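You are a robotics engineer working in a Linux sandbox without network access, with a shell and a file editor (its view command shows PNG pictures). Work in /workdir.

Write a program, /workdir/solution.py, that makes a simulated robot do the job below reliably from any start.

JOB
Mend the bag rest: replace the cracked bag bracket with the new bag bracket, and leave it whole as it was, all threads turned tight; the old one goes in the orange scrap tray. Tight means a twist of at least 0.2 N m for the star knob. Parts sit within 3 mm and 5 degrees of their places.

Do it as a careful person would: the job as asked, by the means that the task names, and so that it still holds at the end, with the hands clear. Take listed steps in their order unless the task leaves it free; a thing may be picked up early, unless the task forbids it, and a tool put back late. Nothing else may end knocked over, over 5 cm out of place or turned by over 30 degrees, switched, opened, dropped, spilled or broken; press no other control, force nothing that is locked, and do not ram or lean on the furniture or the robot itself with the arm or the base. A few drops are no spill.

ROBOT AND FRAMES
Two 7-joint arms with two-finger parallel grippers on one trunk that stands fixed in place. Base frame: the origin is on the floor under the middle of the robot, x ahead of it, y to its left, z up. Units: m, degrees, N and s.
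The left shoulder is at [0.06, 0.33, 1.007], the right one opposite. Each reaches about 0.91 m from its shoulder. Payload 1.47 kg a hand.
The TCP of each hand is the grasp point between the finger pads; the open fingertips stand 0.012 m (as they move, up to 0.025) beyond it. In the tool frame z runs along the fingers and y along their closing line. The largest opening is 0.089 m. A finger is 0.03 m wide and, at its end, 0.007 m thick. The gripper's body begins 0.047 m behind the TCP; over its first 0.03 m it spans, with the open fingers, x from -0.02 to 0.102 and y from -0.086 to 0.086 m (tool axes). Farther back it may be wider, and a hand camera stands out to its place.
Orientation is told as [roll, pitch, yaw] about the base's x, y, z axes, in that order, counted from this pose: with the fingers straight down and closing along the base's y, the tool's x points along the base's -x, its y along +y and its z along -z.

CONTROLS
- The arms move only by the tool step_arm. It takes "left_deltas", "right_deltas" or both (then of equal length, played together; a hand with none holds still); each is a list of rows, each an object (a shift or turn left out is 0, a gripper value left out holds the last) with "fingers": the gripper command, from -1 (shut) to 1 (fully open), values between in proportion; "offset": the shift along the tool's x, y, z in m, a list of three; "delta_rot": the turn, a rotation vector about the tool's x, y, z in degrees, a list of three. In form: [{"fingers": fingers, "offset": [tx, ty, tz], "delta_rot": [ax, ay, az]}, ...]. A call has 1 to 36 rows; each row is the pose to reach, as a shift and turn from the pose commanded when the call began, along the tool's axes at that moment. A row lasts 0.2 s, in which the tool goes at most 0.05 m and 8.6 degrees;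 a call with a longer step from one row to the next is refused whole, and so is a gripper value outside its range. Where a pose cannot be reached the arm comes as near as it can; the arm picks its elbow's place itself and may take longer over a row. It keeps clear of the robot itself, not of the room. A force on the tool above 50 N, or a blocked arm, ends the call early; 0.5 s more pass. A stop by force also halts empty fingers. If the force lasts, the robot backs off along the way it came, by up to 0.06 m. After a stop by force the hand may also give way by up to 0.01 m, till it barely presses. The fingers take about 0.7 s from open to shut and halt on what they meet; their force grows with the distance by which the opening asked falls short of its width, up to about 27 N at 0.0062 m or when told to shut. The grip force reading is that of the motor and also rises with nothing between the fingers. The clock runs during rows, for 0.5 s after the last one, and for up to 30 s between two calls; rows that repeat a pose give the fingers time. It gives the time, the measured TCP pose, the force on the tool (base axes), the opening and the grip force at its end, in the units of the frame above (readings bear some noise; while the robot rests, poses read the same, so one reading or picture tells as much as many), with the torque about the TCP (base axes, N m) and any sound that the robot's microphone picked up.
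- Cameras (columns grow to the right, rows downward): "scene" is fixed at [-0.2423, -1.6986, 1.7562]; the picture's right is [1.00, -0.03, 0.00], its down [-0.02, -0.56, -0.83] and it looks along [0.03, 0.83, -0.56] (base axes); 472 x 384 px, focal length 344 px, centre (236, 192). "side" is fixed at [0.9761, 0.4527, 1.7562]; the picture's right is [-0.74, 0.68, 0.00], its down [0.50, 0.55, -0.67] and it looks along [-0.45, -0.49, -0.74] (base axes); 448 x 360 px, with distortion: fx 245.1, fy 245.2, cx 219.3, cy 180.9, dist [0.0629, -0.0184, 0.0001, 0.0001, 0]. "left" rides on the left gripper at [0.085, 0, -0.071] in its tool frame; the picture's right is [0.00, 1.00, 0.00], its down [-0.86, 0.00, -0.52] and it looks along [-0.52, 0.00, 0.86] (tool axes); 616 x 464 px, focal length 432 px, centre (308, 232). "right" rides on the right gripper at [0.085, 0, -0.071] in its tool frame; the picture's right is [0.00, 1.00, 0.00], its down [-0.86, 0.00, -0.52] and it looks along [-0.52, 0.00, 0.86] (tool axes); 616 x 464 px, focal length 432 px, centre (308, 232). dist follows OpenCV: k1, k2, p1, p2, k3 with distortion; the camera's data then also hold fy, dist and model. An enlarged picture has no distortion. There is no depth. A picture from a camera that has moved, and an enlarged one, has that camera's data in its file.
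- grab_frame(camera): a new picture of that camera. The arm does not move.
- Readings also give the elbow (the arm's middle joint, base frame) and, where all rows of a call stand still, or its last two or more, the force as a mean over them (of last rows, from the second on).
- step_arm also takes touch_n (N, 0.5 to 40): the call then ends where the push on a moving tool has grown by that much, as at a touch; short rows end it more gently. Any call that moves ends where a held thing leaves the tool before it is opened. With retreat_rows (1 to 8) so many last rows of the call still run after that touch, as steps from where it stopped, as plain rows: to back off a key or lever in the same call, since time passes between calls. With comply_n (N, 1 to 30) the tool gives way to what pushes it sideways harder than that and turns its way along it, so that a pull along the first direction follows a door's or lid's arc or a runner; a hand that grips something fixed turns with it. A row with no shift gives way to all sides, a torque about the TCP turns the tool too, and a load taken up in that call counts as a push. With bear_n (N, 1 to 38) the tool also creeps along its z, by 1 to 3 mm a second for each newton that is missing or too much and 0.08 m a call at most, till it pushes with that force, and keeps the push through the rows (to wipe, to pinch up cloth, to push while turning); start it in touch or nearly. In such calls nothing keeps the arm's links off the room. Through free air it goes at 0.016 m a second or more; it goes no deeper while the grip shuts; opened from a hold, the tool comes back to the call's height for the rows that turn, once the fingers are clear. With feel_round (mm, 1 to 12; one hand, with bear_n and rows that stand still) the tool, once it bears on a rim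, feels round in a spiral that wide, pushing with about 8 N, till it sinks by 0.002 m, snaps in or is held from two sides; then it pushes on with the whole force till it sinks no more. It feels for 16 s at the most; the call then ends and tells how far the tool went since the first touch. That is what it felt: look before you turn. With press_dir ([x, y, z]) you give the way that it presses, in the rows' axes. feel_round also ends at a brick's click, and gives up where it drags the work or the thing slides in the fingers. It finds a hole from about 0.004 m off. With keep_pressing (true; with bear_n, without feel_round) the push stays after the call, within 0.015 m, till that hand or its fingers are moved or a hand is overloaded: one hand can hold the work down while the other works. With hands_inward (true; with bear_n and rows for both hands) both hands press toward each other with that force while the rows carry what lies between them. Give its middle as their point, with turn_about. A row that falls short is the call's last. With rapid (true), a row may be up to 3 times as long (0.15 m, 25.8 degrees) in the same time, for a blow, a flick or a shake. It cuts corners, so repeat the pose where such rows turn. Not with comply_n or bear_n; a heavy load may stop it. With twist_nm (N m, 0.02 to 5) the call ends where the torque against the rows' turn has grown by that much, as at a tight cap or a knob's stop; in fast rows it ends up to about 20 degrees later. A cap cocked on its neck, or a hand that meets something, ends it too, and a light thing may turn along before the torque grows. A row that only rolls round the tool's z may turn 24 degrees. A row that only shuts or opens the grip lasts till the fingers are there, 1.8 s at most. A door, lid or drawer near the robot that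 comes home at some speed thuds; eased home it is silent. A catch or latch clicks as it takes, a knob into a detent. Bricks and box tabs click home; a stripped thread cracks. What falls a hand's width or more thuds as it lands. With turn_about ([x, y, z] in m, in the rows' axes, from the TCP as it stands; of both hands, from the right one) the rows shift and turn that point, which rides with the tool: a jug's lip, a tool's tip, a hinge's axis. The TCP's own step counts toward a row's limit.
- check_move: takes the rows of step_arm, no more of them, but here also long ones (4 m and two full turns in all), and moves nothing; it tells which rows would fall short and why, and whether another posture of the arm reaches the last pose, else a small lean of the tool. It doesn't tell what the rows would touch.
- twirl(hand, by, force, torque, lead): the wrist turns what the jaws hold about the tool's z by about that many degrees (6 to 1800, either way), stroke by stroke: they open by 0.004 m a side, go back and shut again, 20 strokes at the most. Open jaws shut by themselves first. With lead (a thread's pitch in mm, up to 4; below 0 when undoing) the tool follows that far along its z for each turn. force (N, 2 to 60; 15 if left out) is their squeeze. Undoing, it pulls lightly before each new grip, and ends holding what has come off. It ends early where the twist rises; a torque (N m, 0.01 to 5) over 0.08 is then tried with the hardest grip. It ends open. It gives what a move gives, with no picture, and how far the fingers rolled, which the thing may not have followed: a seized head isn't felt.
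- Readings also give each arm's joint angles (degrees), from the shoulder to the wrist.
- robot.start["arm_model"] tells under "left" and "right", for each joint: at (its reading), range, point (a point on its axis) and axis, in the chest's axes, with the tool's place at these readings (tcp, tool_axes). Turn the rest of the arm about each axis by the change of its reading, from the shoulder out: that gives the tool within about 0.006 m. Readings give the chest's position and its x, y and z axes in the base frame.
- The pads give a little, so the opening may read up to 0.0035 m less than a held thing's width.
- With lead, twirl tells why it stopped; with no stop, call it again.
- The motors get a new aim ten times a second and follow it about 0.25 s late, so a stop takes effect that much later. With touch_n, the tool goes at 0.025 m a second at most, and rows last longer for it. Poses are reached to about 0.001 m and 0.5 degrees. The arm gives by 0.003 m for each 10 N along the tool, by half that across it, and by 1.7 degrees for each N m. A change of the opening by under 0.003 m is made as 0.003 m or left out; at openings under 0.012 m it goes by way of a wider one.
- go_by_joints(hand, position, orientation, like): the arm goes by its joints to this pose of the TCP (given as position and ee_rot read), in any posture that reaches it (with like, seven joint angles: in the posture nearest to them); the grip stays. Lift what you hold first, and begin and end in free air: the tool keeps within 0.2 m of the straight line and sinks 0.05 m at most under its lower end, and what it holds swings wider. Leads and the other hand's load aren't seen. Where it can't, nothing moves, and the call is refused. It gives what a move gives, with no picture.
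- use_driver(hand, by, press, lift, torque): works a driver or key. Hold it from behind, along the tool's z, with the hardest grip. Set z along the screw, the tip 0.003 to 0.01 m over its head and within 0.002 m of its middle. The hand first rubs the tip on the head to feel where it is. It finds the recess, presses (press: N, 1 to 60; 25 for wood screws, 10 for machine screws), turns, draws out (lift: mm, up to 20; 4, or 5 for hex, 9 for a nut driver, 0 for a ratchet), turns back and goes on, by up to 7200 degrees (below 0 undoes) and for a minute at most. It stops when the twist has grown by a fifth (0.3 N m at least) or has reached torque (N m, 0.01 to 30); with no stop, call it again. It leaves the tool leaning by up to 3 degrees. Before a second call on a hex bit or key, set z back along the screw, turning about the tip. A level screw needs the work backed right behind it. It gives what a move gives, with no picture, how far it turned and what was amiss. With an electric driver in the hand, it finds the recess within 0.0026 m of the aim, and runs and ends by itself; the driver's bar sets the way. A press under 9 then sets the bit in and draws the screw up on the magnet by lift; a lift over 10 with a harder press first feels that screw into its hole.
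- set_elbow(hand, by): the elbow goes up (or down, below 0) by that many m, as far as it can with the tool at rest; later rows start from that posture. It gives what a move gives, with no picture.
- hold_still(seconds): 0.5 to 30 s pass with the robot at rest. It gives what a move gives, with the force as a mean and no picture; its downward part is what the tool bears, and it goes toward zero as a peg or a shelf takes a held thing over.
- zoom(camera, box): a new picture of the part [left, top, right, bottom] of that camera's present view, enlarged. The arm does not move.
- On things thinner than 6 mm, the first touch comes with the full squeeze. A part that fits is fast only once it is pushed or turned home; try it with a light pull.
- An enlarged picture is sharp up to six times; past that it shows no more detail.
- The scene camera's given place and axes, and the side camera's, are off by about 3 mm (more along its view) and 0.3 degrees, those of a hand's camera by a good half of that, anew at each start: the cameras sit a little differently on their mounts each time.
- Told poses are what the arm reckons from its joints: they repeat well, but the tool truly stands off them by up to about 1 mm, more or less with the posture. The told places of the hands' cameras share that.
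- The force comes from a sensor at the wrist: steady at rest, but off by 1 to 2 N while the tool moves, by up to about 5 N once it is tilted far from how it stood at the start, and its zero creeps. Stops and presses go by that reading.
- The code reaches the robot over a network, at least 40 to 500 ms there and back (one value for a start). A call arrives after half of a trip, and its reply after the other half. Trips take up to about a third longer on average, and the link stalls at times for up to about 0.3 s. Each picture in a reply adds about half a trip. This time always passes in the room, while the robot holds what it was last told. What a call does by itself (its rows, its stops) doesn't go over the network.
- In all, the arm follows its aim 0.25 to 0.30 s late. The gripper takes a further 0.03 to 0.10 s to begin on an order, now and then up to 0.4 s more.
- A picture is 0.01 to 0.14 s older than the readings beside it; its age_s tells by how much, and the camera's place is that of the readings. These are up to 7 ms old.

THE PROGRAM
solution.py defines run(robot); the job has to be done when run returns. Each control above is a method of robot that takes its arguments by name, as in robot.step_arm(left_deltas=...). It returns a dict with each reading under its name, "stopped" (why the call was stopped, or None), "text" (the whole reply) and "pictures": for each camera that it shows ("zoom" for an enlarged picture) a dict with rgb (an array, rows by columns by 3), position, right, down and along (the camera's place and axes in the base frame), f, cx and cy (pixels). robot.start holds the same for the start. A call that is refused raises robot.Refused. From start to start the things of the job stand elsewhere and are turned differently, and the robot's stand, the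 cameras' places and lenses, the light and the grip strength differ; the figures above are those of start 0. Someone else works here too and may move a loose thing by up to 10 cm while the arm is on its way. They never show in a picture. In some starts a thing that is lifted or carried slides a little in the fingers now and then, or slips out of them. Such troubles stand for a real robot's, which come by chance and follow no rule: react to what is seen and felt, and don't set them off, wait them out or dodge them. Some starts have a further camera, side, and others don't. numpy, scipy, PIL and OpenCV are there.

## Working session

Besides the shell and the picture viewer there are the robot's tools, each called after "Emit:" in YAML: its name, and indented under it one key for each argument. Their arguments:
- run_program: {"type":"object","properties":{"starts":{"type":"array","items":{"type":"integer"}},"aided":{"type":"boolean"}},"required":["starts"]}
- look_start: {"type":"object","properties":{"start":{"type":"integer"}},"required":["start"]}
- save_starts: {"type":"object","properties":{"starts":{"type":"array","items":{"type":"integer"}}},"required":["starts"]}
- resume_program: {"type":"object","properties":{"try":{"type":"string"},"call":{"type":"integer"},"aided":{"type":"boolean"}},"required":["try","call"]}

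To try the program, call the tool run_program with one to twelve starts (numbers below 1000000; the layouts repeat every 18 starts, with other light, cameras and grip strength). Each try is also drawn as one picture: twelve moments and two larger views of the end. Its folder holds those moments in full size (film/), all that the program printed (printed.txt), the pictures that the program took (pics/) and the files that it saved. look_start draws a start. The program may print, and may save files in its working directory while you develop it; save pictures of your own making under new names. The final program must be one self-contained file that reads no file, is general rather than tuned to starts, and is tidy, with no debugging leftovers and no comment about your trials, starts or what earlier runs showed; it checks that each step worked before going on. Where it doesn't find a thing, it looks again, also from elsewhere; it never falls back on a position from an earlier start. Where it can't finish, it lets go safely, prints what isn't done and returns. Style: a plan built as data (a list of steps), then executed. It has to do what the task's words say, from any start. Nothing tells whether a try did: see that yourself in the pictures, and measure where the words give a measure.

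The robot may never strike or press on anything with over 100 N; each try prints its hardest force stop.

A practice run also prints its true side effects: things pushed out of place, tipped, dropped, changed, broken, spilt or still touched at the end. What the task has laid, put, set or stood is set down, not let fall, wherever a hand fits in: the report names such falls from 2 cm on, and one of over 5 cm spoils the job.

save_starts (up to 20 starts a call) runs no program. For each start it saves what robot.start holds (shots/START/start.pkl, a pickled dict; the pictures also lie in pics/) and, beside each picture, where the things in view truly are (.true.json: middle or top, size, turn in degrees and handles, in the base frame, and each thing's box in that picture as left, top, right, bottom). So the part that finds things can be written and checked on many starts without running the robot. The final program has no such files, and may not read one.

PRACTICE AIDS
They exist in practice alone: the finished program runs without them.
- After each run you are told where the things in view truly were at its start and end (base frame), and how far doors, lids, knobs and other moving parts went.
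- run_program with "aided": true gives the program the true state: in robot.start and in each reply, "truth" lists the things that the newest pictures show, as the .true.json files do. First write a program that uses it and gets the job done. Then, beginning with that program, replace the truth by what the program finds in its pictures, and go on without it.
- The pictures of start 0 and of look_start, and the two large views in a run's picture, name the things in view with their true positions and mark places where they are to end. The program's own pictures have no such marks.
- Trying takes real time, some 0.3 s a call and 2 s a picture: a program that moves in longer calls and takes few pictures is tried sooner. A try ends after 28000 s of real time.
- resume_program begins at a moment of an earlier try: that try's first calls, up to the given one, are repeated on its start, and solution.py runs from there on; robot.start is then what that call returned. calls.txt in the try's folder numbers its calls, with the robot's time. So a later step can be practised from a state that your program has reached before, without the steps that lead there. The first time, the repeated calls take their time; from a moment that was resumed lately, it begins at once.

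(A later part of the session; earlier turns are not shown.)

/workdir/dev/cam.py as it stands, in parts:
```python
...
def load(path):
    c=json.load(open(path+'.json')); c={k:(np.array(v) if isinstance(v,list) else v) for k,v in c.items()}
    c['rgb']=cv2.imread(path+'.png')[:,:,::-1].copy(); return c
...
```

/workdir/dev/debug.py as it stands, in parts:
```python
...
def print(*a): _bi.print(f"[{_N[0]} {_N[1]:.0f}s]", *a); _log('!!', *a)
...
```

```bash
cd /workdir && cat src/f_job.py
```

```text
# ---------------------------------------------------------------- the job

class Job:
    """What is known of the bench, and the actions that the plan is made of."""

    def __init__(self, robot):
        self.robot = robot
        self.hands = [Hand(robot, "left"), Hand(robot, "right")]
        self.middle = np.mean([hand.pose[1, 3] for hand in self.hands])
        self.things = {thing.name: thing for thing in (
            Thing("first knob", KNOB, frame((-STUD_PITCH / 2, 0, KNOB_SEAT)), fitted=True),
            Thing("second knob", KNOB, frame((STUD_PITCH / 2, 0, KNOB_SEAT)), fitted=True),
            Thing("clamp plate", PLATE, frame((0, 0, PLATE_SEAT)), fitted=True),
            Thing("cracked bracket", BRACKET, frame((0, 0, BRACKET_SEAT)), fitted=True),
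            Thing("new bracket", BRACKET, frame((0, 0, BRACKET_SEAT))),
            Thing("scrap tray", TRAY))}
        self.tray = self.things["scrap tray"]
        self.knobs = [thing for thing in self.things.values() if thing.part is KNOB]
        self.rest = self.bench = self.fitter = None
        self.views = [(hand, hand.view(robot.start["pictures"][hand.side])) for hand in self.hands]

    # Going about

    def travel(self, hand, goal, width=None):
        """Go to a pose low over the bench, but clear of all that stands on it."""
        for other in self.hands:
            if other is not hand and self.bench is not None:
                self.withdraw(other)
        self.cross(hand, goal, width)

    def cross(self, hand, goal, width=None):
        way = [hand.pose] + [hand.within_reach(pose) for pose in hand.way(hand.pose, goal, 0.025)]
        if self.bench is not None:
            points = np.concatenate([hand_points(hand.width), hand_points(width or hand.width)])
            if hand.load is not None:
                points = np.concatenate([points, placed(hand.held, hand.load.part.points)])
            heights = self.bench.heights(hand.load, grow=0.015)
            lifts = [max(0, 0.014 - self.bench.clearance(heights, placed(pose, points))) for pose in way]
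            lifts = ndimage.maximum_filter1d(lifts, 3)
            way = [hand.within_reach(raised(pose, lift)) for pose, lift in zip(way, lifts)]
        corners = [hand.pose, way[0], *way, way[-1], goal]
        hand.follow([pose for pair in zip(corners, corners[1:]) for pose in hand.way(*pair, 0.035)], width)

    def withdraw(self, hand):
        home = hand.upright(np.multiply(HOME, (1, hand.sign, 1)), 30)
        if apart(hand.pose, home) > 0.02:
            self.cross(hand, home)

    def release(self, hand, part):
        """Let go and draw back far enough to see the part."""
        hand.open_to(part.width + 0.010)
        clear = raised(hand.pose, part.middle_height + 0.004)
        hand.follow(hand.way(hand.pose, clear, 0.012) + hand.way(
            clear, hand.within_reach(clear @ frame((0, 0, -0.04 - 0.1 * part.length))), 0.025))

    # Finding things

    def lookouts(self, near=None):
        """Views of the bench from one place after another, beginning over a pose if one is given."""
        hands = [hand for hand in self.hands if hand.load is not None] or self.hands
        if near is not None:
            hand = min(hands, key=lambda h: np.linalg.norm(h.shoulder - near[:3, 3]))
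            for roll, back in ((30, 0.05), (180, -0.02)):
                over = hand.upright(near[:3, 3] * (1, 1, 0) + (-back, 0, self.bench.top + 0.22), roll)
                self.travel(hand, hand.within_reach(over, 0.02), None if hand.load else FULL_OPEN)
                yield hand, self.look_past_load(hand)
        for (x, y, z), hand in itertools.product(LOOKOUTS, hands):
            over = frame((x, self.middle + hand.sign * y, z)) @ FINGERS_DOWN
            if not 0 < hand.roll_at(over) < ROLL_RANGE[1]:
                over = hand.upright(over[:3, 3], 5)
            self.travel(hand, hand.within_reach(over, 0.02), None if hand.load else FULL_OPEN)
            yield hand, self.look_past_load(hand)

    @staticmethod
    def look_past_load(hand):
        view = hand.look()
        if hand.load is not None:
            points = placed(hand.pose @ hand.held, hand.load.part.points * (1, 1.1, 1))
            view.hide(points[(points - view.camera[:3, 3]) @ view.camera[:3, 2] > 0.02])
        return view

    def sight(self, thing, view):
        """The pose of a thing that stands loose on the bench, if this view shows it."""
        part, top = thing.part, self.rest[2, 3]
        others = [t for t in self.things.values() if t is not thing and t.pose is not None and not t.lost]
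        if part is KNOB:
            poses = [pose for pose in upright_knobs(view, top) if apart(pose, thing.pose) < 0.35
                     and all(apart(pose, other.pose) > 0.015 for other in others)]
            return min(poses, key=lambda pose: apart(pose, thing.pose), default=None)
        if thing.pose is not None:
            guess = frame((*thing.pose[:2, 3], top), heading(thing.pose))
            pose, match, share = fit_edges(view, part, guess, (0.004, 0.004, 0, 0, 0, 3))
            if match > 0.55 and share > 0.5:
                return pose
        step = part.width / 6
        centres = self.rest[:3, 3] + grid(np.arange(-0.2, 0.25, step), np.arange(-0.55, 0.55, step), [0])
        if part is TRAY:
            likely = view.channel("orange") > 0.5
        else:
            likely = ndimage.binary_dilation(~bare_bench(view, self.rest), iterations=3) & (view.clear > 0)
            for pose, other in [(self.rest, REST_FOOT)] + [(t.pose, t.part) for t in others]:
                inside = abs(placed(inverse(pose), centres)[:, :2]) < (other.length / 2, other.width / 2)
                centres = centres[~inside.all(1)]
        centres = centres[view.under(likely, centres + (0, 0, part.middle_height)) > 0]
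        if thing.pose is not None:
            centres = centres[np.linalg.norm(centres[:, :2] - thing.pose[:2, 3], axis=1) < 0.22]
        fits = search_edges(view, part, centres)
        return next((pose for pose, match, share in fits if match > 0.5 and share > 0.55), None)

    def find(self, thing, view=None):
        """Bring a thing's pose up to date: from a view, or else by looking about."""
        for _, view in itertools.chain([(None, view)] if view else [], self.lookouts(thing.pose)):
            pose = self.sight(thing, view)
            if pose is not None:
                thing.pose, thing.lost = pose, False
                return
        thing.lost = True
        raise Mishap(f"the {thing.name} is not to be seen standing on the bench")

    def survey(self):
        """Find the rest, the tray and the new bracket, and map the bench."""
        loose = [thing for thing in self.things.values() if not thing.fitted]
        tried = 0
        for hand, view in self.lookouts():
            self.views.append((hand, view))
            if self.rest is None:
                self.set_rest(sight_rest(view))
            if self.rest is not None:
                for (_, view), thing in itertools.product(self.views[2 + tried:], loose):
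                    if thing.pose is None:
                        thing.pose = self.sight(thing, view)
                tried = len(self.views) - 2
                if tried > 1 and all(thing.pose is not None for thing in loose):
                    return self.map_bench()
        raise Mishap("the rest, the tray or the new bracket is not to be seen")

    def set_rest(self, rest):
        self.rest = rest
        for thing in self.things.values():
            if thing.fitted and rest is not None:
                thing.pose = rest @ thing.seat

    def map_bench(self):
        self.bench = Bench(self.rest, list(self.things.values()), [view for _, view in self.views])

    # Measuring the rest

    def measure_rest(self):
        """Each hand that can work at the rest learns where the studs are and how its camera sits."""
        def slack(hand):
            return min(hand.slack(knob.pose @ grip_pose(KNOB)) for knob in self.knobs)

        other, self.fitter = sorted(self.hands, key=slack)
        sightings = self.sight_knobs(self.fitter)
        self.calibrate(self.fitter, sightings, 0.005)
        self.rest = self.fitter.rest = raised(self.fitter.rest, self.knob_excess(self.knobs[0]))
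        self.calibrate(self.fitter, sightings, 0.0003)
        self.set_rest(self.fitter.rest)
        if slack(other) > -0.055:
            self.calibrate(other, self.sight_knobs(other), 0.0007)
        for thing in self.things.values():
            if not thing.fitted:
                self.refine_survey(thing)
        self.map_bench()

    def refine_survey(self, thing):
        fits, guess = [], frame((*thing.pose[:2, 3], self.rest[2, 3]), heading(thing.pose))
        for hand, view in self.views[2:]:
            view.correct(hand.camera_error)
            fits.append(fit_edges(view, thing.part, guess, (0.004, 0.004, 0, 0, 0, 2)))
        thing.pose = max(fits, key=lambda fit: merit(*fit[1:]))[0]

    def sight_knobs(self, hand):
        """The pixels of the knobs' holes, seen with the wrist rolled to four sides."""
        over = hand.within_reach(hand.upright(placed(self.rest, (0, 0, 0.148)), 45), 0.015)
        self.travel(hand, over, FULL_OPEN)
        sightings = []
        for turn in range(4):
            if turn:
                hand.roll(90 * hand.sign)
            view = hand.look()
            for pose, knob in itertools.product(upright_knobs(view, self.rest[2, 3] + KNOB_SEAT), self.knobs):
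                if apart(pose, self.rest @ knob.seat) < 0.015:
                    sightings.append((view, knob, view.project(placed(pose, (0, 0, KNOB.height)))))
        if len(sightings) < 5:
            raise Mishap(f"the {hand.side} camera does not show the knobs")
        return sightings

    def calibrate(self, hand, sightings, height_doubt):
        spread = np.array([0.02, 0.02, height_doubt, 5] + [0.002] * 3 + [0.2] * 3)

        def unpack(units):
            values = units * spread
            return self.rest @ frame(values[:3], values[3]), values[4:]

        def misfit(units):
            (rest, error), misses = unpack(units), []
            for view, knob, pixel in sightings:
                view.correct(error)
                misses.append(view.project(placed(rest @ knob.seat, (0, 0, KNOB.height))) - pixel)
            return np.append(np.ravel(misses) / 0.7, units)

        fit = least_squares(misfit, np.zeros(10), loss="soft_l1")
        if np.median(abs(fit.fun[:-10])) > 3:
            raise Mishap(f"the {hand.side} camera's views of the knobs disagree")
        hand.rest, hand.camera_error = unpack(fit.x)

    def knob_excess(self, knob):
        """By how much a knob's top stands above its place when seated, felt with the shut fingers."""
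        hand = self.fitter
        top = placed(hand.rest @ knob.seat, (0, 0, KNOB.height + fingertip(0)))
        on_top = hand.upright(top, np.clip(hand.roll_at(hand.pose), *ROLL_RANGE))
        self.travel(hand, raised(on_top, 0.014), 0.0)
        if not hand.feel(raised(on_top, -0.010), 0.0015):
            raise Mishap(f"the {knob.name} is not to be felt")
        excess = hand.pose[2, 3] - top[2]
        hand.move(raised(on_top, 0.014))
        return excess

    # Choosing grips

    def strain(self, hand, tool, rise, heights, width):
        """The cost of working at a tool pose: infinite out of reach, high close to other things."""
        slack = min(hand.slack(tool), hand.slack(raised(tool, rise)))
        if slack < 0.003 or not ROLL_RANGE[0] - 5 < hand.roll_at(tool) < ROLL_RANGE[1] + 5:
            return np.inf
        overlap = -self.bench.clearance(heights, placed(tool, hand_points(width)))
        return 100 * max(0, 0.025 - slack) + 300 * max(0, overlap)

    def goals(self, thing, place, hand):
        """The poses in which a hand may leave a thing at a place, and how far above it comes in."""
        if place == "studs":
            return [] if hand.rest is None else [hand.rest @ thing.seat], STUD_TOP + 0.008 - thing.seat[2, 3]
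        if place == "tray":
            return [self.tray.pose @ frame((x, 0, TRAY_FLOOR)) for x in (0, -0.006, 0.006)], TRAY.height + 0.012
        return self.bench.free_spots(thing, hand if thing.part is BRACKET else self.fitter), 0.02

    def best_goal(self, hand, part, held, goals, rise, heights, roll):
        """Of the goals and the part's like turns, the pose that a grip reaches best, with its cost."""
        best = np.inf, None
        for (rank, goal), turn in itertools.product(enumerate(goals), part.turns):
            if 0.1 * rank < best[0]:
                pose = goal @ frame(yaw=turn)
                tool = pose @ inverse(held)
                cost = (self.strain(hand, tool, rise, heights, part.width + 2 * FINGER_ROOM)
                        + 0.1 * rank + abs(hand.roll_at(tool) - roll) / 400)
                best = min(best, (cost, pose), key=lambda option: option[0])
        return best

    def choose_grip(self, thing, place):
        """The hand and grip that serve both to take a thing and to leave it at a place, if any do."""
        part, best = thing.part, (np.inf, None)
        heights = self.bench.heights(thing, grow=0.005)
        goal_heights = self.bench.heights(thing, self.tray, grow=0.005) if place == "tray" else heights
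        styles = sorted((abs(pitch) / 14 + abs(shift) * 15 + abs(lean) / 2, pitch, shift * part.length, lean)
                        for pitch, shift, lean in itertools.product(
                            (0, 10, -10, 20, 30), (0, 0.07, -0.07, 0.14, -0.14),
                            (0,) if thing.fitted else (0, 4, -4, 8, -8)))
        for hand in self.hands:
            starts, lift = self.goals(thing, "studs", hand) if thing.fitted else ([thing.pose], 0.02)
            goals, rise = self.goals(thing, place, hand)
            for cost, pitch, offset, lean in styles:
                cost += 0.3 * (hand is not self.fitter)
                if cost < best[0]:
                    grip, held = grip_pose(part, pitch, offset, lean), inverse(grip_pose(part, pitch, offset))
                    taking, start = self.best_goal(hand, part, inverse(grip), starts, lift, heights, 180)
                    if cost + taking < best[0]:
                        roll = hand.roll_at(start @ grip)
                        cost += taking + self.best_goal(hand, part, held, goals, rise, goal_heights, roll)[0]
                        best = min(best, (cost, (hand, start, grip, lean)), key=lambda option: option[0])
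        return best[1]

    # Taking and leaving

    def pick_up(self, thing, place):
        """Take a thing with a grip that will serve at a place. Returns the hand that has it."""
        part = thing.part
        if thing.lost:
            self.find(thing)
        for _ in range(4):
            choice = self.choose_grip(thing, place)
            if choice is None and place != "bench" and not thing.fitted:
                self.set_down(self.pick_up(thing, "bench"))
                continue
            if choice is None:
                raise Mishap(f"the {thing.name} is out of reach")
            hand, pose, grip, lean = choice
            hover = hand.within_reach(pose @ grip @ frame((0, 0, -0.05 - 0.18 * part.length)), 0.008)
            self.travel(hand, hover, part.width + 2 * FINGER_ROOM)
            if thing.fitted:
                break
            self.find(thing, hand.look())
            turn = 0 if part is KNOB else wrapped(heading(thing.pose) - heading(pose), 180)
            if apart(thing.pose, pose) < 0.008 and abs(turn) < 5 and apart(hand.pose, hover) < 0.01:
                pose = frame(thing.pose[:3, 3], heading(pose) + turn)
                break
        else:
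            raise Mishap(f"the {thing.name} does not stay in one place")
        self.close_on(hand, thing, pose @ grip)
        hand.held = inverse(hand.pose) @ pose @ frame(roll=lean)
        hand.held[1, 3] = 0
        self.lift_off(hand)
        return hand

    def close_on(self, hand, thing, tool):
        """Bring the open fingers down round a thing and shut them on it."""
        part = thing.part
        hand.move(hand.within_reach(raised(tool, part.height + 0.002)))
        hand.settle(hand.within_reach(raised(tool, part.height + 0.002)))
        if hand.feel(tool, 0.004, 4):
            raise Mishap(f"the fingers met something on their way round the {thing.name}")
        hand.settle(tool)
        before = hand.force
        hand.play([(STILL, STILL, 0.0)])
        if not hand.grips(part):
            raise Mishap(f"the fingers shut to {hand.width:.3f} m, not on the {thing.name}")
        push = (hand.force - before) * (1, 1, 0)
        if thing.fitted and np.linalg.norm(push) > 4:
            hand.move(frame(push * SIDE_GIVE) @ hand.pose)
        hand.load = thing

    def lift_off(self, hand):
        """Draw the load straight up, off the studs if it is on them."""
        thing = hand.load
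        height = self.rest[2, 3] + (STUD_TOP + 0.006 if thing.fitted else 0.015)
        for _ in range(4):
            before = hand.force
            goal = raised(hand.pose, height - hand.load_height())
            try:
                if not hand.feel(goal, 0.005, 12) or apart(hand.pose, goal) < 0.003:
                    thing.fitted = False
                    return
            except Mishap:
                thing.fitted = thing.fitted and hand.load is not None
                raise
            hand.move(frame((hand.force - before) * (1, 1, 0) * SIDE_GIVE - (0, 0, 0.002)) @ hand.pose)
        raise Mishap(f"the {thing.name} sticks")

    def check_grip(self, hand):
        """See how the load sits in the fingers now."""
        thing, view, pose = hand.load, hand.look(), hand.pose @ hand.held
        if thing.part is KNOB:
            seen, match, _ = fit_edges(view, KNOB, pose, (0.0025, 0.0025, 0, 0, 0, 0))
            good = match > 0.5 and apart(seen, pose) < 0.002
        else:
            fits = [fit_edges(view, thing.part, pose, np.multiply((0.003, 0.0006, 0.002, 0, 2, 0.2), wide))
                    for wide in (1, (3, 1, 3, 1, 3, 1))]
            seen, match, _ = max(fits, key=lambda fit: fit[1])
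            good = match > 0.5
        if good:
            hand.held = inverse(hand.pose) @ seen
        return good

    def carry(self, hand, place):
        """Bring the load over a place. Returns the pose in which it is to be left."""
        thing = hand.load
        goals, rise = self.goals(thing, place, hand)
        heights = self.bench.heights(thing, self.tray if place == "tray" else None, grow=0.005)
        _, goal = self.best_goal(hand, thing.part, hand.held, goals, rise, heights, hand.roll_at(hand.pose))
        if goal is None:
            raise Mishap(f"this grip does not bring the {thing.name} to the {place}")
        self.travel(hand, hand.tool_for(raised(goal, rise)))
        return goal

    def lower(self, hand, goal):
        """Lower the load till it is borne. Returns how far above the goal it stands then."""
        if not hand.feel(hand.tool_for(raised(goal, -0.007))):
            hand.move(hand.tool_for(raised(goal, 0.02)))
            raise Mishap(f"nothing bears the {hand.load.name}")
        return hand.load_height() - goal[2, 3]

    def set_down(self, hand):
        """Stand the load on a free spot of the bench."""
        thing = hand.load
        goal = self.carry(hand, "bench")
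        if thing.part is not KNOB and self.check_grip(hand):
            hand.move(hand.tool_for(raised(goal, 0.015)))
        if self.lower(hand, goal) > 0.012:
            self.bench.ground[self.bench.index(placed(goal, thing.part.points))] = 0.05
            hand.move(hand.tool_for(raised(goal, 0.04)))
            raise Mishap(f"something is in the way of the {thing.name}")
        thing.pose = goal
        self.release(hand, thing.part)
        self.find(thing, hand.look())

    def slip_on(self, hand, short=0.0):
        """Slide the load down the studs till it is that much short of its seat."""
        thing = hand.load
        goal = self.carry(hand, "studs")
        over = raised(goal, STUD_TOP + 0.003 - thing.seat[2, 3])
        for radius in (3, 4.5, 6):
            if not self.check_grip(hand):
                break
            hand.settle(hand.tool_for(over))
            gap = self.lower(hand, raised(goal, short))
            if gap > 0.003:
                hand.feel_for_holes(radius)
                gap = hand.load_height() - goal[2, 3] - short
            if abs(gap) < 0.003:
                thing.fitted, thing.pose = True, goal
                return
            hand.feel(raised(hand.pose, over[2, 3] + 0.004 - hand.load_height()), 0.004, 15)
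        raise Mishap(f"the {thing.name} does not go onto the studs in this grip")

    # Threads

    def come_to_knob(self, knob, height, direction):
        """Put the open fingers round a knob on its stud, wound back for a stroke."""
        hand = self.fitter
        point = placed(raised(hand.rest @ knob.seat, height), grip_pose(KNOB)[:3, 3])
        tool = hand.upright(point, ROLL_RANGE[0 if direction * hand.sign > 0 else 1])
        self.travel(hand, hand.within_reach(raised(tool, 0.025)), KNOB.width + 2 * FINGER_ROOM)
        hand.settle(raised(tool, KNOB.height))
        if hand.feel(tool, 0.004, 4):
            raise Mishap(f"the fingers met something on their way round the {knob.name}")
        hand.settle(tool)
        return point

    def stroke(self, knob, angle, **options):
        """Shut on the knob and turn it anticlockwise. Returns the turn made and whether it ended early."""
        hand = self.fitter
        before = hand.roll_at(hand.pose)
        stopped = hand.roll(angle, THREAD_LEAD * angle / 360, 0.0, **options)
        if not hand.grips(KNOB):
            raise Mishap(f"the fingers are not on the {knob.name}")
        return abs(hand.roll_at(hand.pose) - before), stopped

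    def wind_back(self, point, direction):
        """Open, come back onto the stud's axis, and roll to where a stroke begins."""
        hand = self.fitter
        angle = hand.sign * (ROLL_RANGE[0 if direction * hand.sign > 0 else 1] - hand.roll_at(hand.pose))
        if hand.roll(angle, 0, KNOB.width + 0.010, point):
            raise Mishap("the hand was stopped while winding back")

    @staticmethod
    def comes_free(hand):
        """Whether the knob in the fingers follows a light pull."""
        start, before = hand.pose, hand.force
        hand.feel(raised(start, 0.005), 0.0015, 5)
        free = hand.pose[2, 3] - start[2, 3] > 0.0035 and before[2] - hand.force[2] < 3.5
        if not free:
            hand.move(start)
        return free

    def unscrew(self, knob):
        hand, sweep, turned = self.fitter, np.ptp(ROLL_RANGE), 0
        point = self.come_to_knob(knob, 0, 1)
        for _ in range(2 * THREAD_TURNS):
            turned += self.stroke(knob, sweep)[0]
            height = THREAD_LEAD * min(turned / 360, THREAD_TURNS)
            if turned > 360 * (THREAD_TURNS - 1) and self.comes_free(hand):
                hand.load, hand.held = knob, inverse(grip_pose(KNOB))
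                return self.lift_off(hand)
            self.wind_back(point + (0, 0, height), 1)
        raise Mishap(f"the {knob.name} does not come off")

    def screw_down(self, knob):
        """Run a knob down its thread and tighten it."""
        hand, sweep, left = self.fitter, np.ptp(ROLL_RANGE), THREAD_LEAD * THREAD_TURNS
        point = self.come_to_knob(knob, left, -1) - (0, 0, left)
        for _ in range(2 * THREAD_TURNS):
            turned, stopped = self.stroke(knob, -sweep, twist_nm=0.12)
            left = max(0, left - THREAD_LEAD * turned / 360)
            self.wind_back(point + (0, 0, left), -1)
            if stopped:
                break
        twist = self.tighten(hand)
        self.release(hand, KNOB)
        if twist < TIGHT + 0.03:
            raise Mishap(f"the {knob.name} takes a twist of only {twist:.2f} N m")

    @staticmethod
    def tighten(hand):
        """Turn in small steps till the wrist feels the twist aimed at. Returns the most it felt."""
        zero, most = hand.twist, 0
        hand.play([(STILL, STILL, 0.0)])
        for _ in range(30):
            hand.roll(-2.5)
            most = max(most, hand.twist - zero)
            if most >= TIGHT_AIM:
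                break
        return most

    # The plan's steps

    def take_off(self, name):
        """Take a part off the rest and stand it on the bench."""
        thing = self.things[name]
        if thing.fitted and thing.part is KNOB:
            self.unscrew(thing)
            self.set_down(self.fitter)
        elif thing.fitted:
            self.set_down(self.pick_up(thing, "bench"))
        elif thing.lost:
            self.find(thing)

    def scrap(self, name):
        """Lay a part in the tray."""
        thing = self.things[name]
        hand = self.pick_up(thing, "tray")
        for _ in range(3):
            goal = self.carry(hand, "tray")
            self.check_grip(hand)
            seen, match, _ = fit_edges(self.look_past_load(hand), TRAY, self.tray.pose, (0.001, 0.003, 0, 0, 0, 1.5))
            if match > 0.45 and apart(seen, self.tray.pose) < 0.005:
                goal, self.tray.pose = seen @ inverse(self.tray.pose) @ goal, seen
                break
            self.find(self.tray)
        else:
            raise Mishap("the tray does not stay in one place")
        hand.move(hand.tool_for(raised(goal, TRAY.height + 0.004)))
        if self.lower(hand, goal) > 0.005:
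            hand.move(hand.tool_for(raised(goal, TRAY.height + 0.015)))
            raise Mishap(f"the {thing.name} stops short of the tray's floor")
        thing.pose = goal
        self.release(hand, thing.part)
        thing.pose, match, _ = fit_edges(hand.look(), thing.part, goal, (0.003, 0.003, 0, 0, 0, 2))
        if match < 0.35:
            thing.lost = True
            raise Mishap(f"the {thing.name} is not to be seen in the tray")

    def fit(self, name):
        """Put the bracket or the plate over the studs."""
        thing = self.things[name]
        hand = self.pick_up(thing, "studs")
        self.slip_on(hand)
        self.release(hand, thing.part)
        _, match, _ = fit_edges(hand.look(), thing.part, thing.pose, (0.0008, 0.0008, 0, 0, 0, 0.6))
        if match < 0.35:
            raise Mishap(f"the {thing.name} is not to be seen on its seat")

    def screw_on(self, name):
        """Put a knob on its stud, turn it tight and feel that it is seated."""
        knob = self.things[name]
        if not knob.fitted:
            hand = self.pick_up(knob, "studs")
            self.slip_on(hand, THREAD_LEAD * THREAD_TURNS)
            if self.comes_free(hand):
                self.lift_off(hand)
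                raise Mishap(f"the {knob.name} has not taken the thread")
            self.release(hand, KNOB)
        self.screw_down(knob)
        excess = self.knob_excess(knob)
        if abs(excess) > 0.002:
            raise Mishap(f"the {knob.name} is tight {excess:.4f} m above its seat")

    def recover(self):
        """Put down safely whatever is held, and draw the hands up."""
        for hand in self.hands:
            hand.read(self.robot.hold_still(seconds=0.5))
            if hand.load is not None and not hand.load.fitted:
                self.set_down(hand)
            elif self.bench is not None and hand.pose[2, 3] < self.bench.top + 0.13:
                hand.open_to(max(hand.width + 0.010, 0.036))
                hand.feel(hand.within_reach(raised(hand.pose, 0.04)), 0.005, 10)

    def clear_hands(self):
        for hand in self.hands:
            self.withdraw(hand)


PLAN = [
    ("find the rest, the tray and the new bracket", Job.survey),
    ("measure the rest", Job.measure_rest),
    ("unscrew the first knob", Job.take_off, "first knob"),
    ("unscrew the second knob", Job.take_off, "second knob"),
    ("lift off the clamp plate", Job.take_off, "clamp plate"),
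    ("lay the cracked bracket in the scrap tray", Job.scrap, "cracked bracket"),
    ("fit the new bracket", Job.fit, "new bracket"),
    ("put the clamp plate back", Job.fit, "clamp plate"),
    ("screw the first knob tight", Job.screw_on, "first knob"),
    ("screw the second knob tight", Job.screw_on, "second knob"),
]


def attempt(robot, what, action, *arguments):
    """Whether an action ran through; if not, says why."""
    try:
        action(*arguments)
        return True
    except (Mishap, robot.Refused) as mishap:
        print(f"Trouble ({what}): {mishap}")
        return False


def run(robot):
    job = Job(robot)
    for number, (what, action, *arguments) in enumerate(PLAN):
        for _ in range(TRIES):
            if attempt(robot, what, action, job, *arguments):
                break
            any(attempt(robot, "let go safely", job.recover) for _ in range(TRIES))
        else:
            print("Not done:", "; ".join(step[0] for step in PLAN[number:]))
            break
    else:
        print("Done: the new bracket is fitted, both knobs are tight and the cracked bracket is in the tray.")
    any(attempt(robot, "clear the hands", job.clear_hands) for _ in range(TRIES))
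```

```bash
cd /workdir && cat dev/debug.py dev/fake.py dev/t1.py; ls runs | tail -20; ls runs/013_start0 | head -20; cat mont.py
```

```text
# ======== development logging (not part of the final program)
import pickle as _pk, time as _time, builtins as _bi, traceback as _tb
_LOG = open('debug.txt', 'w'); _N = [0, 0.0]; _TRUTH = {}; _META = []; _FITS = []
def _P(T): return 'None' if T is None else f"({T[0,3]:.4f},{T[1,3]:.4f},{T[2,3]:.4f} y{heading(T):.1f} t{tilt(T):.1f})"
def _log(*a): _bi.print(f"[{_N[0]} {_N[1]:.0f}s]", *a, file=_LOG, flush=True)
def print(*a): _bi.print(f"[{_N[0]} {_N[1]:.0f}s]", *a); _log('!!', *a)
_SHORT = {'new bag bracket': 'new', 'cracked bag bracket': 'old', 'clamp plate': 'plate', 'star knob': 'knob', 'orange scrap tray': 'tray'}
class _Proxy:
    def __init__(s, r): s._r = r; s.start = r.start; s.Refused = r.Refused
    def __getattr__(s, name):
        f = getattr(s._r, name)
        def call(**kw):
            _N[0] += 1
            r = f(**kw)
            _N[1] = r.get('t', _N[1])
            if name == 'grab_frame':
                t = r.get('truth')
                if t:
                    t = t['things'] if isinstance(t, dict) else t
                    _TRUTH['now'] = t
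                    _log('   truth', ' '.join(f"{_SHORT[x['name']]}({x['centre'][0]:.3f},{x['centre'][1]:.3f},{x['centre'][2]-x['size'][2]/2:.3f} y{x['yaw']:.0f} t{x['tilt']})" for x in t if x['name'] in _SHORT))
            else:
                h = 'left' if ('left_deltas' in kw or kw.get('hand') == 'left') else 'right'
                rows = kw.get(h + '_deltas', [])
                o = {k: v for k, v in kw.items() if not k.endswith('deltas') and k != 'press_dir'}
                extra = [l for l in r['text'].split('\n') if not l.startswith(('left_', 'right_', 'chest', 't:', 'truth', 'stopped', 'right joints', 'left joints'))]
                _log('     .', h[0], name[:4], len(rows), o or '', r[h + '_position'], r[h + '_ee_rot'], 'F', r[h + '_ft_force'], 'Tz', r[h + '_torque'][2], 'w', r[h + '_gripper_width'], 'j7', r[h + '_joint angles'][6], ('STOP ' + r['stopped'][:110]) if r['stopped'] else '', ' '.join(extra)[:200])
            return r
        return call
_look = Hand.look
def _look2(self):
    v = _look(self); v.n = _N[0]
    _META.append(dict(n=_N[0], side=self.side, tool=self.pose, width=self.width, err=self.camera_error, held=self.held, load=self.load and self.load.name, truth=_TRUTH.get('now'), rest=self.rest))
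    _pk.dump((_META, _FITS), open('meta.pkl', 'wb'))
    return v
Hand.look = _look2
_fit = fit_edges; _QUIET = [0]
def fit_edges(view, part, pose, spread):
    r = _fit(view, part, pose, spread)
    name = {id(KNOB): 'KNOB', id(PLATE): 'PLATE', id(BRACKET): 'BRACKET', id(TRAY): 'TRAY'}[id(part)]
    if not _QUIET[0]:
        _FITS.append((getattr(view, 'n', 0), name, pose, spread, r))
        d = inverse(pose) @ r[0]
        _log('   fit', name, _P(r[0]), f"m{r[1]:.2f} s{r[2]:.2f} d", np.round(d[:3, 3] * 1e3, 1), np.round(Rotation.from_matrix(d[:3, :3]).as_rotvec(degrees=True), 1))
    return r
_search = search_edges
def search_edges(view, part, centres, count=6):
    _QUIET[0] = 1; t = _time.process_time(); r = _search(view, part, centres, count); _QUIET[0] = 0
    _log('   search', len(centres), f"{_time.process_time()-t:.1f}s", [f"{_P(p)} m{m:.2f} s{s:.2f}" for p, m, s in r[:3]])
    return r
def _trace(name):
    f = getattr(Job, name); static = isinstance(Job.__dict__[name], staticmethod)
    def show(x):
        if isinstance(x, np.ndarray) and x.shape == (4, 4): return _P(x)
        if isinstance(x, Thing): return x.name
        if isinstance(x, Hand): return x.side
        if isinstance(x, (float, np.floating)): return f"{x:.4f}"
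        if isinstance(x, tuple): return '(' + ' '.join(map(show, x)) + ')'
        return str(x)[:30] if isinstance(x, (str, int, bool, np.bool_, type(None))) else '_'
    def g(*a, **k):
        r = f(*a, **k)
        _log(' <', name, *[show(x) for x in a[0 if static else 1:]], '->', show(r))
        if name == 'calibrate': _log('     rest', _P(a[1].rest), 'cam', np.round(a[1].camera_error * ([1e3] * 3 + [1] * 3), 2), len(a[2]))
        if name == 'map_bench': b = a[0].bench; _pk.dump((b.ground, b.heights(), b.corner, b.front), open('map.pkl', 'wb'))
        return r
    setattr(Job, name, staticmethod(g) if static else g)
for _n in ('sight', 'calibrate', 'knob_excess', 'choose_grip', 'pick_up', 'check_grip', 'carry', 'lower', 'set_down', 'slip_on', 'comes_free', 'unscrew', 'tighten', 'recover', 'map_bench'):
    if _n in Job.__dict__: _trace(_n)
_attempt = attempt
def attempt(robot, what, action, *a):
    _log('==', what); return _attempt(robot, what, action, *a)
_run = run
def run(robot):
    try: _run(_Proxy(robot))
    except Exception: print(_tb.format_exc()[-900:])
    print('cpu', round(_time.process_time()))
import sys,pickle,json,glob,time,traceback
exec(open('/workdir/clean.py').read())
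class Refused(Exception): pass
class Fake:
    Refused=Refused
    def __init__(s,n,move=None):
        s.start=pickle.load(open(f'/workdir/shots/{n}/start.pkl','rb')); s.t=0; s.calls=0; s.minslack=1; s.log=[]
        T={}
        for f in glob.glob(f'/workdir/shots/{n}/pics/*.true.json'):
            for t in json.load(open(f))['things']: T[t['name']]=t
        c=T['clamp plate']['centre']; s.rest=frame((c[0],c[1],0.74),90)
        nb=T['new bag bracket']; tr=T.get('orange scrap tray') or dict(centre=T['scrap'].get('centre',T['scrap'].get('top')),yaw=-6)
        s.obj={'k0':[KNOB,s.rest@frame((-.034,0,.066))],'k1':[KNOB,s.rest@frame((.034,0,.066))],'pl':[PLATE,s.rest@frame((0,0,.058))],'old':[BRACKET,s.rest@frame((0,0,.042))],'new':[BRACKET,frame((*nb['centre'][:2],.74),nb['yaw'])],'tray':[TRAY,frame((*tr['centre'][:2],.74),tr['yaw'])]}
        s.H={h:Hand(s,h) for h in('left','right')}; s.held={}; s.turn={'k0':0,'k1':0}; s.on={'k0':True,'k1':True}; s.tw=0
    def reply(s,stopped=None):
        r={'stopped':stopped,'t':s.t,'text':''}
        for h,H in s.H.items():
            r[h+'_position']=H.pose[:3,3].round(4).tolist(); r[h+'_ee_rot']=Rotation.from_matrix((H.pose@FINGERS_DOWN)[:3,:3]).as_euler('xyz',degrees=True).round(1).tolist()
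            r[h+'_ft_force']=[0,0,0]; r[h+'_torque']=[0,0,s.tw]; r[h+'_gripper_width']=H.width
        return r
    def hold_still(s,seconds): s.t+=seconds; return s.reply()
    def grab_frame(s,camera):
        s.t+=.3; p=dict(s.start['pictures'][camera]); C=s.H[camera].pose@MOUNT
        for k,name in enumerate(('right','down','along','position')): p[name]=C[:3,k]
        p['rgb']=p['rgb']*0
        return {'pictures':{camera:p}}
    def step_arm(s,left_deltas=None,right_deltas=None,**o):
        h='left' if left_deltas else 'right'; H=s.H[h]; rows=left_deltas or right_deltas; P0=H.pose; s.calls+=1; s.t+=.7
        assert 1<=len(rows)<=36
        for r in rows:
            P=nudged(P0,[*r['offset'],*r['delta_rot']])[0]; d=inverse(H.pose)@P; rv=Rotation.from_matrix(d[:3,:3]).as_rotvec(degrees=True)
            assert np.linalg.norm(d[:3,3])<.05,'step'
            assert np.linalg.norm(rv)<8.6 or (np.linalg.norm(rv[:2])<.01 and abs(rv[2])<=24),('turn',rv)
            s.minslack=min(s.minslack,H.slack(P)); s.t+=.2
            assert -8<H.roll_at(P)<345,('roll',H.roll_at(P))
            if 'fingers' in r:
                w=(r['fingers']+1)/2*.089
                if w>.01 : 
                    if h in s.held: s.log.append(f"put {s.held[h][0]} {np.round(s.obj[s.held[h][0]][1][:3,3],3)}") if not s.on.get(s.held[h][0]) else 0
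                    s.held.pop(h,None); H.width=w; s.tw=0
                elif h not in s.held:
                    H.width=0
                    tip=placed(P,(0,0,.022))
                    for n,(part,T) in s.obj.items():
                        l=placed(inverse(T),tip)
                        if n!='tray' and abs(l[0])<part.length/3 and abs(l[1])<.008 and 0<l[2]<part.middle_height+.001:
                            held=inverse(P)@T
                            if part is not KNOB:
                                ex=held[:3,0]*(1,0,1); ex/=np.linalg.norm(ex); ey=np.array([0,np.sign(held[1,1]),0]); held[:3,:3]=np.column_stack([ex,ey,np.cross(ex,ey)]); held[1,3]=0
                                s.log.append(f"{h[0]} {n} rpy{np.round(s.reply()[h+'_ee_rot'])} off{l[0]:.3f}")
                            s.held[h]=(n,held); H.width=part.width-.0005
            if h in s.held:
                n,held=s.held[h]; part=s.obj[n][0]; T=P@held
                if s.on.get(n):
                    s.turn[n]-=rv[2]
                    if s.turn[n]<0:
                        s.turn[n]=0; s.tw+=.1
                        if 'twist_nm' in o: return s.reply('twist')
                    if s.turn[n]>2160 and d[2,3]<-.001: s.on[n]=False
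                    elif 'touch_n' in o and d[2,3]<-.001: return s.reply('touch')
                l=placed(inverse(s.rest),T[:3,3]); sup=0
                if abs(l[1])<.002 and abs(l[0])<.04: sup={'k0':.072,'k1':.072,'pl':.058}.get(n,.042)
                elif n=='old' and apart(T,s.obj['tray'][1])<.03: sup=.004
                if 'touch_n' in o and d[2,3]>0 and l[2]<sup-.0005:
                    if part is KNOB and sup>0: s.on[n]=True; s.turn[n]=2100
                    return s.reply('touch')
                s.obj[n][1]=T
            elif H.width==0 and 'touch_n' in o and P[2,3]<.824+.0253: return s.reply('touch')
            H.pose=P
            # collisions of the hand or the load with the other parts
            pts=placed(P,hand_points(H.width))
            if h in s.held and 'touch_n' not in o and not s.on.get(s.held[h][0]): pts=np.concatenate([pts,placed(s.obj[s.held[h][0]][1],s.obj[s.held[h][0]][0].points)])
            if pts[:,2].min()<.7385: s.log.append(f'TABLE {pts[:,2].min():.4f}')
            for n,(part,T) in list(s.obj.items())+[('bar',(REST_BAR,s.rest)),('foot',(REST_FOOT,s.rest))]:
                if h in s.held and n==s.held[h][0] or n=='tray' and h=='x': continue
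                l=placed(inverse(T),pts); top=np.interp(abs(l[:,0]),(0,.068,.0905,.095),(.016,.016,.0255,.05)) if part is BRACKET else part.height
                m=(abs(l[:,0])<part.length/2-.001)&(abs(l[:,1])<part.width/2-.0015)&(l[:,2]>0)&(l[:,2]<top-.002)
                if part is KNOB: m&=np.hypot(l[:,0],l[:,1])<.012
                if n=='tray': m&=(abs(l[:,1])>.046)|(abs(l[:,0])>.12)
                if m.any(): s.log.append(f'HIT {n}')
        return s.reply()
MOUNT=np.eye(4); MOUNT[:3]=np.column_stack([(0,1,0),(-.8555,0,-.5178),(-.5178,0,.8555),(0.085,0,-0.071)])
def nearest(part,pose):
    T=min((T for p,T in F.obj.values() if p is part),key=lambda T:apart(T,pose))
    return min((T@frame(yaw=t) for t in part.turns),key=lambda T:-np.trace(T[:3,:3].T@pose[:3,:3]))
def fit_edges(view,part,pose,spread): T=nearest(part,pose); return T,(.8 if apart(T,pose)<.015 else .2),1
def search_edges(view,part,centres): return [(F.obj['tray' if part is TRAY else 'new'][1],.8,1)]
def sight_rest(view): return F.rest
def upright_knobs(view,height): return [T for p,T in F.obj.values() if p is KNOB and abs(T[2,3]-height)<.005]
_bb=bare_bench
def bare_bench(view,rest):
    if view.raw.any(): return _bb(view,rest)
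    px=grid(np.arange(464),np.arange(616))[:,::-1]; P=view.cast(px,.74)-F.rest[:3,3]
    return ((P[:,0]>-.18)&(P[:,0]<.156)&(P[:,1]>-.31)&(P[:,1]<.3)).reshape(464,616)&(view.clear>0)
for n in map(int,sys.argv[1:]):
    F=Fake(n); t=time.time(); print('==',n)
    try: run(F)
    except Exception: print(traceback.format_exc()[-1200:])
    print(f'   sim {F.t:.0f}s calls {F.calls} cpu {time.time()-t:.0f} minslack {F.minslack:.4f}','; '.join(k for k,_ in itertools.groupby(F.log)))
import sys,time,pickle,json,glob; sys.path.insert(0,'dev')
exec(open('src/a_head.py').read()+open('src/b_parts.py').read()+open('src/c_vision.py').read())
from cam import pics
MOUNT=np.eye(4); MOUNT[:3]=np.column_stack([(0,1,0),(-.8555,0,-.5178),(-.5178,0,.8555),(0.085,0,-0.071)])
def view_of(p,w=0.089):
    T=np.eye(4); T[:3]=np.column_stack([p[k] for k in ("right","down","along","position")])
    return View(p,T@inverse(MOUNT),w,np.zeros(6))
def draw(v,fits,extra=None,g=0.6):
    im=(255*(v.raw/255.)**g).astype(np.uint8).copy()
    im[v.clear==0,2]=90
    if extra is not None: im[extra,1]=np.minimum(255,im[extra,1].astype(int)+60)
    for part,pose in fits:
        for a,b in v.project(placed(pose,part.edges.ends)):
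            cv2.line(im,tuple((a*16).astype(int)),tuple((b*16).astype(int)),(255,0,255),1,cv2.LINE_AA,4)
        if part is KNOB:
            cv2.polylines(im,[cv2.convexHull((v.project(placed(pose,KNOB.hull))*16).astype(np.int32))],True,(0,255,255),1,cv2.LINE_AA,4)
    return im
def save(ims,cols,out='/tmp/m.png',s=1):
    ims=[cv2.resize(i,None,fx=s,fy=s,interpolation=cv2.INTER_AREA) for i in ims]
    while len(ims)%cols: ims.append(ims[0]*0)
    cv2.imwrite(out,np.vstack([np.hstack(ims[i:i+cols]) for i in range(0,len(ims),cols)])[:,:,::-1])
def P(T): return f"({T[0,3]:.4f},{T[1,3]:.4f},{T[2,3]:.4f}) yaw {heading(T):.1f} tilt {tilt(T):.1f}"
002_start0
003_start2
004_start2
005_start1
005_start14
005_start15
005_start17
006_start6
007_start6
008_start6
009_start6
010_start6
011_start5
012_start5
013_start0
013_start1
013_start17
013_start6
calls.txt
debug.txt
film
film.png
map.pkl
meta.pkl
pics
printed.txt
solution.py
import sys,cv2,numpy as np
def mont(files,cols,out,w=616,h=464):
    ims=[]
    for f in files:
        im=cv2.imread(f)
        if im is None: im=np.zeros((h,w,3),np.uint8)
        s=min(w/im.shape[1],h/im.shape[0]); im=cv2.resize(im,None,fx=s,fy=s,interpolation=cv2.INTER_AREA if s<1 else cv2.INTER_CUBIC)
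        c=np.zeros((h,w,3),np.uint8); c[:im.shape[0],:im.shape[1]]=im[:h,:w]
        cv2.putText(c,'/'.join(f.split('/')[-3:]).replace('pics/',''),(4,14),0,0.5,(0,255,255),1)
        ims.append(c)
    while len(ims)%cols: ims.append(np.zeros((h,w,3),np.uint8))
    cv2.imwrite(out,np.vstack([np.hstack(ims[i:i+cols]) for i in range(0,len(ims),cols)]))
if __name__=='__main__':
    out,cols,w,h=sys.argv[1],int(sys.argv[2]),int(sys.argv[3]),int(sys.argv[4])
    mont(sys.argv[5:],cols,out,w,h)
```

View /workdir/start0/pics/000_scene.png

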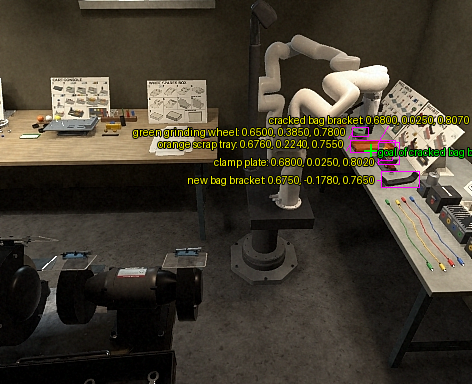

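```bash
cd /workdir && for s in 0 1 17; do echo == $s; grep -n "at its end" runs/013_start$s/debug.txt | cut -c1-330 | head -8; done; head -c 1500 runs/013_start0/calls.txt; python - <<'E'
import pickle,numpy as np
s=pickle.load(open('shots/0/start.pkl','rb'))
import pprint
for side in('left','right'):
    m=s['arm_model'][side]
    for k,v in m.items(): print(side,k,v)
print([k for k in s])
E
```

```text
== 0
227:[143 329s]      . r step 16  [0.6801, 0.012, 0.8709] [0.1, 10.1, -94.6] F [0.0, -0.2, -1.0] Tz 0.02 w 0.0361 j7 -35.2  right hand out of reach, approached as far as the arm can: row 14 (row 14: joint 1 at its end (1 is at the shoulder); short by 0.014 m and 5.0 degrees)
289:[178 385s]      . r step 18  [0.6828, 0.0092, 0.87] [-0.2, 10.0, -97.3] F [-0.4, 0.4, -1.4] Tz 0.0 w 0.0361 j7 -33.0  right hand out of reach, approached as far as the arm can: row 16 (row 16: joint 1 at its end (1 is at the shoulder); short by 0.017 m and 7.0 degrees)
== 1
86:[48 133s]      . r step 19  [0.7216, -0.0957, 0.8633] [-0.2, -0.2, 62.7] F [-0.1, 0.2, -0.1] Tz 0.0 w 0.0456 j7 156.8  right hand out of reach, approached as far as the arm can: row 15 (row 15: joint 1 at its end (1 is at the shoulder); short by 0.004 m and 6.0 degrees)
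92:[52 139s]      . r step 9 {'touch_n': 10} [0.7204, -0.096, 0.8773] [-0.2, -0.2, 62.8] F [0.3, -0.3, 0.1] Tz -0.01 w 0.0557 j7 156.3  right hand out of reach, approached as far as the arm can: row 4 (row 4: joint 1 at its end (1 is at the shoulder); short by 0.004 m and 0.0 degrees)
99:[55 143s]      . r step 7  [0.7231, -0.0962, 0.8703] [-0.3, -0.6, 54.6] F [0.0, -0.2, 0.0] Tz 0.0 w 0.0456 j7 164.6  right hand out of reach, approached as far as the arm can: row 4 (row 4: joint 1 at its end (1 is at the shoulder); short by 0.006 m and 6.0 degrees)
106:[58 147s]      . r step 6  [0.7229, -0.0958, 0.8683] [-0.3, -0.6, 52.5] F [0.4, -0.3, -0.3] Tz 0.01 w 0.0456 j7 166.9  right hand out of reach, approached as far as the arm can: row 3 (row 3: joint 1 at its end (1 is at the shoulder); short by 0.004 m and 4.0 degrees)
112:[62 153s]      . r step 9 {'touch_n': 10} [0.7221, -0.0968, 0.8817] [-0.4, -0.6, 52.5] F [0.4, -0.2, -0.3] Tz 0.0 w 0.0557 j7 166.5  right hand out of reach, approached as far as the arm can: row 4 (row 4: joint 1 at its end (1 is at the shoulder); short by 0.005 m and 0.0 degrees)
119:[65 157s]      . r step 6  [0.7227, -0.0968, 0.8773] [-0.4, -0.7, 50.3] F [-0.1, -0.1, 0.1] Tz 0.01 w 0.0456 j7 168.9  right hand out of reach, approached as far as the arm can: row 3 (row 3: joint 1 at its end (1 is at the shoulder); short by 0.006 m and 3.0 degrees)
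== 17
224:[142 349s]      . r step 1  [0.7878, -0.0835, 0.8296] [8.8, 19.7, -84.6] F [-0.9, -0.8, -0.1] Tz -0.02 w 0.0559 j7 -66.4  right hand out of reach, approached as far as the arm can: row 1 (row 1: joint 1 at its end (1 is at the shoulder); short by 0.004 m and 1.0 degrees)
228:[146 356s]      . r step 1  [0.7883, -0.0853, 0.7777] [8.8, 19.7, -84.6] F [-0.8, -0.8, 0.1] Tz -0.01 w 0.0559 j7 -67.3  right hand out of reach, approached as far as the arm can: row 1 (row 1: joint 1 at its end (1 is at the shoulder); short by 0.003 m and 1.0 degrees)
290:[183 423s]      . r step 18  [0.6778, -0.035, 0.8683] [0.0, -0.2, -95.5] F [0.3, -1.0, -1.1] Tz 0.01 w 0.036 j7 -34.8  right hand out of reach, approached as far as the arm can: row 16 (row 16: joint 1 at its end (1 is at the shoulder); short by 0.013 m and 5.0 degrees)
327:[203 460s]      . r step 23  [0.6778, -0.0332, 0.8688] [-0.2, 0.7, -94.1] F [0.2, -1.0, -1.1] Tz 0.0 w 0.036 j7 -36.5  right hand out of reach, approached as far as the arm can: row 21 (row 21: joint 1 at its end (1 is at the shoulder); short by 0.011 m and 4.0 degrees)
360:[220 493s]      . r step 24  [0.6776, -0.035, 0.8687] [0.1, -0.3, -94.6] F [0.3, -1.3, -1.2] Tz 0.01 w 0.036 j7 -35.9  right hand out of reach, approached as far as the arm can: row 22 (row 22: joint 1 at its end (1 is at the shoulder); short by 0.012 m and 4.0 degrees)
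1 2.6 s step_arm
2 2.7 s grab_frame
3 9.6 s step_arm
4 9.7 s grab_frame
5 16.2 s step_arm
6 20.3 s step_arm
7 20.4 s grab_frame
8 22.1 s step_arm
9 22.2 s grab_frame
10 23.9 s step_arm
11 24.0 s grab_frame
12 25.7 s step_arm
13 25.8 s grab_frame
14 28.5 s step_arm
15 32.2 s step_arm
16 33.1 s step_arm
17 39.0 s step_arm
18 42.4 s step_arm
19 47.7 s step_arm
20 47.8 s grab_frame
21 49.5 s step_arm
22 49.6 s grab_frame
23 51.3 s step_arm
24 51.4 s grab_frame
25 53.1 s step_arm
26 53.2 s grab_frame
27 59.8 s step_arm
28 63.2 s step_arm
29 69.6 s step_arm
30 70.4 s step_arm
31 72.0 s step_arm
32 75.9 s step_arm
33 79.7 s step_arm
34 83.8 s step_arm
35 88.0 s step_arm
36 91.7 s step_arm
37 95.9 s step_arm
38 99.6 s step_arm
39 103.8 s step_arm
40 107.5 s step_arm
41 111.5 s step_arm
42 115.4 s step_arm
43 116.8 s step_arm
44 117.7 s step_arm
45 121.5 s step_arm
46 125.4 s step_arm
47 126.9 s step_arm
48 127.8 s step_arm
49 131.7 s step_arm
50 135.3 s step_arm
51 136.8 s step_arm
52 137.8 s step_arm
53 140.5 s step_arm
54 143.4 s step_arm
55 144.5 s hold_still
56 145.5 s step_arm
57 147.0 s step_arm
58 147.1 s grab_frame
59 153.3 s step_arm
60 158.0 s step_arm
61 158.8 s step_arm
62 159.7 s step_arm
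63 160.5 s step_arm
64 162.2 s step_arm
65 163.0 s step_arm
66 163.8 s step_arm
67 164.7 s step_arm
68 168.3 s step_arm
69 172.4 s step_arm
70 176.0 s step_arm
71 180.8 s step_arm
72 184.5 s step_arm
73 188.7 s step_arm
74 192.6 s step_arm
75 196.8 s step_arm
76 200.7 s step_arm
77 204.left at [76.86, -23.67, -51.88, 122.82, -19.27, 73.21, -146.84]
left range [[-175.0, 175.0], [-116.0, 118.0], [-175.0, 175.0], [-3.0, 181.0], [-175.0, 175.0], [-95.0, 178.0], [-175.0, 175.0]]
left point [[0.06, 0.33, 0.0], [0.06, 0.33, 0.0], [0.0333, 0.4445, 0.2684], [0.0802, 0.425, 0.2814], [0.3863, 0.2553, 0.2527], [0.3863, 0.2553, 0.2527], [0.45, 0.2137, 0.1558]]
left axis [[0.0, 0.0, -1.0], [0.9738, 0.2274, 0.0], [0.0913, -0.3909, -0.9159], [0.4374, 0.842, -0.3158], [-0.8013, 0.5243, 0.2882], [0.5476, 0.8368, 0.0003], [-0.0007, 0.0002, 1.0]]
left slides [False, False, False, False, False, False, False]
left tcp [0.4501, 0.2136, 0.006]
left tool_axes [[-1.0, 0.0006, -0.0007], [0.0006, 1.0, -0.0002], [0.0007, -0.0002, -1.0]]
right at [82.64, -27.82, -47.86, 116.3, -20.4, 83.56, -139.31]
right range [[-175.0, 175.0], [-116.0, 118.0], [-175.0, 175.0], [-3.0, 181.0], [-175.0, 175.0], [-95.0, 178.0], [-175.0, 175.0]]
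right point [[0.06, -0.33, 0.0], [0.06, -0.33, 0.0], [0.0425, -0.4656, 0.2591], [0.0851, -0.4397, 0.2756], [0.367, -0.2331, 0.3097], [0.367, -0.2331, 0.3097], [0.4247, -0.1836, 0.2128]]
right axis [[0.0, 0.0, 1.0], [-0.9918, 0.128, 0.0], [-0.0598, -0.4629, 0.8844], [-0.5815, 0.7363, 0.3461], [0.7538, 0.6476, -0.111], [-0.6517, 0.7585, -0.0005], [0.0011, 0.0003, -1.0]]
right slides [False, False, False, False, False, False, False]
right tcp [0.4249, -0.1835, 0.063]
right tool_axes [[-1.0, 0.0005, -0.0011], [0.0005, 1.0, 0.0003], [0.0011, 0.0003, -1.0]]
['stopped', 'text', 't', 'left_position', 'left_ee_rot', 'left_ft_force', 'left_torque', 'left_gripper_width', 'left_grip_force', 'left_joint angles', 'left_elbow', 'right_position', 'right_ee_rot', 'right_ft_force', 'right_torque', 'right_gripper_width', 'right_grip_force', 'right_joint angles', 'right_elbow', 'chest position', 'chest axes', 'pictures', 'arm_model']
```

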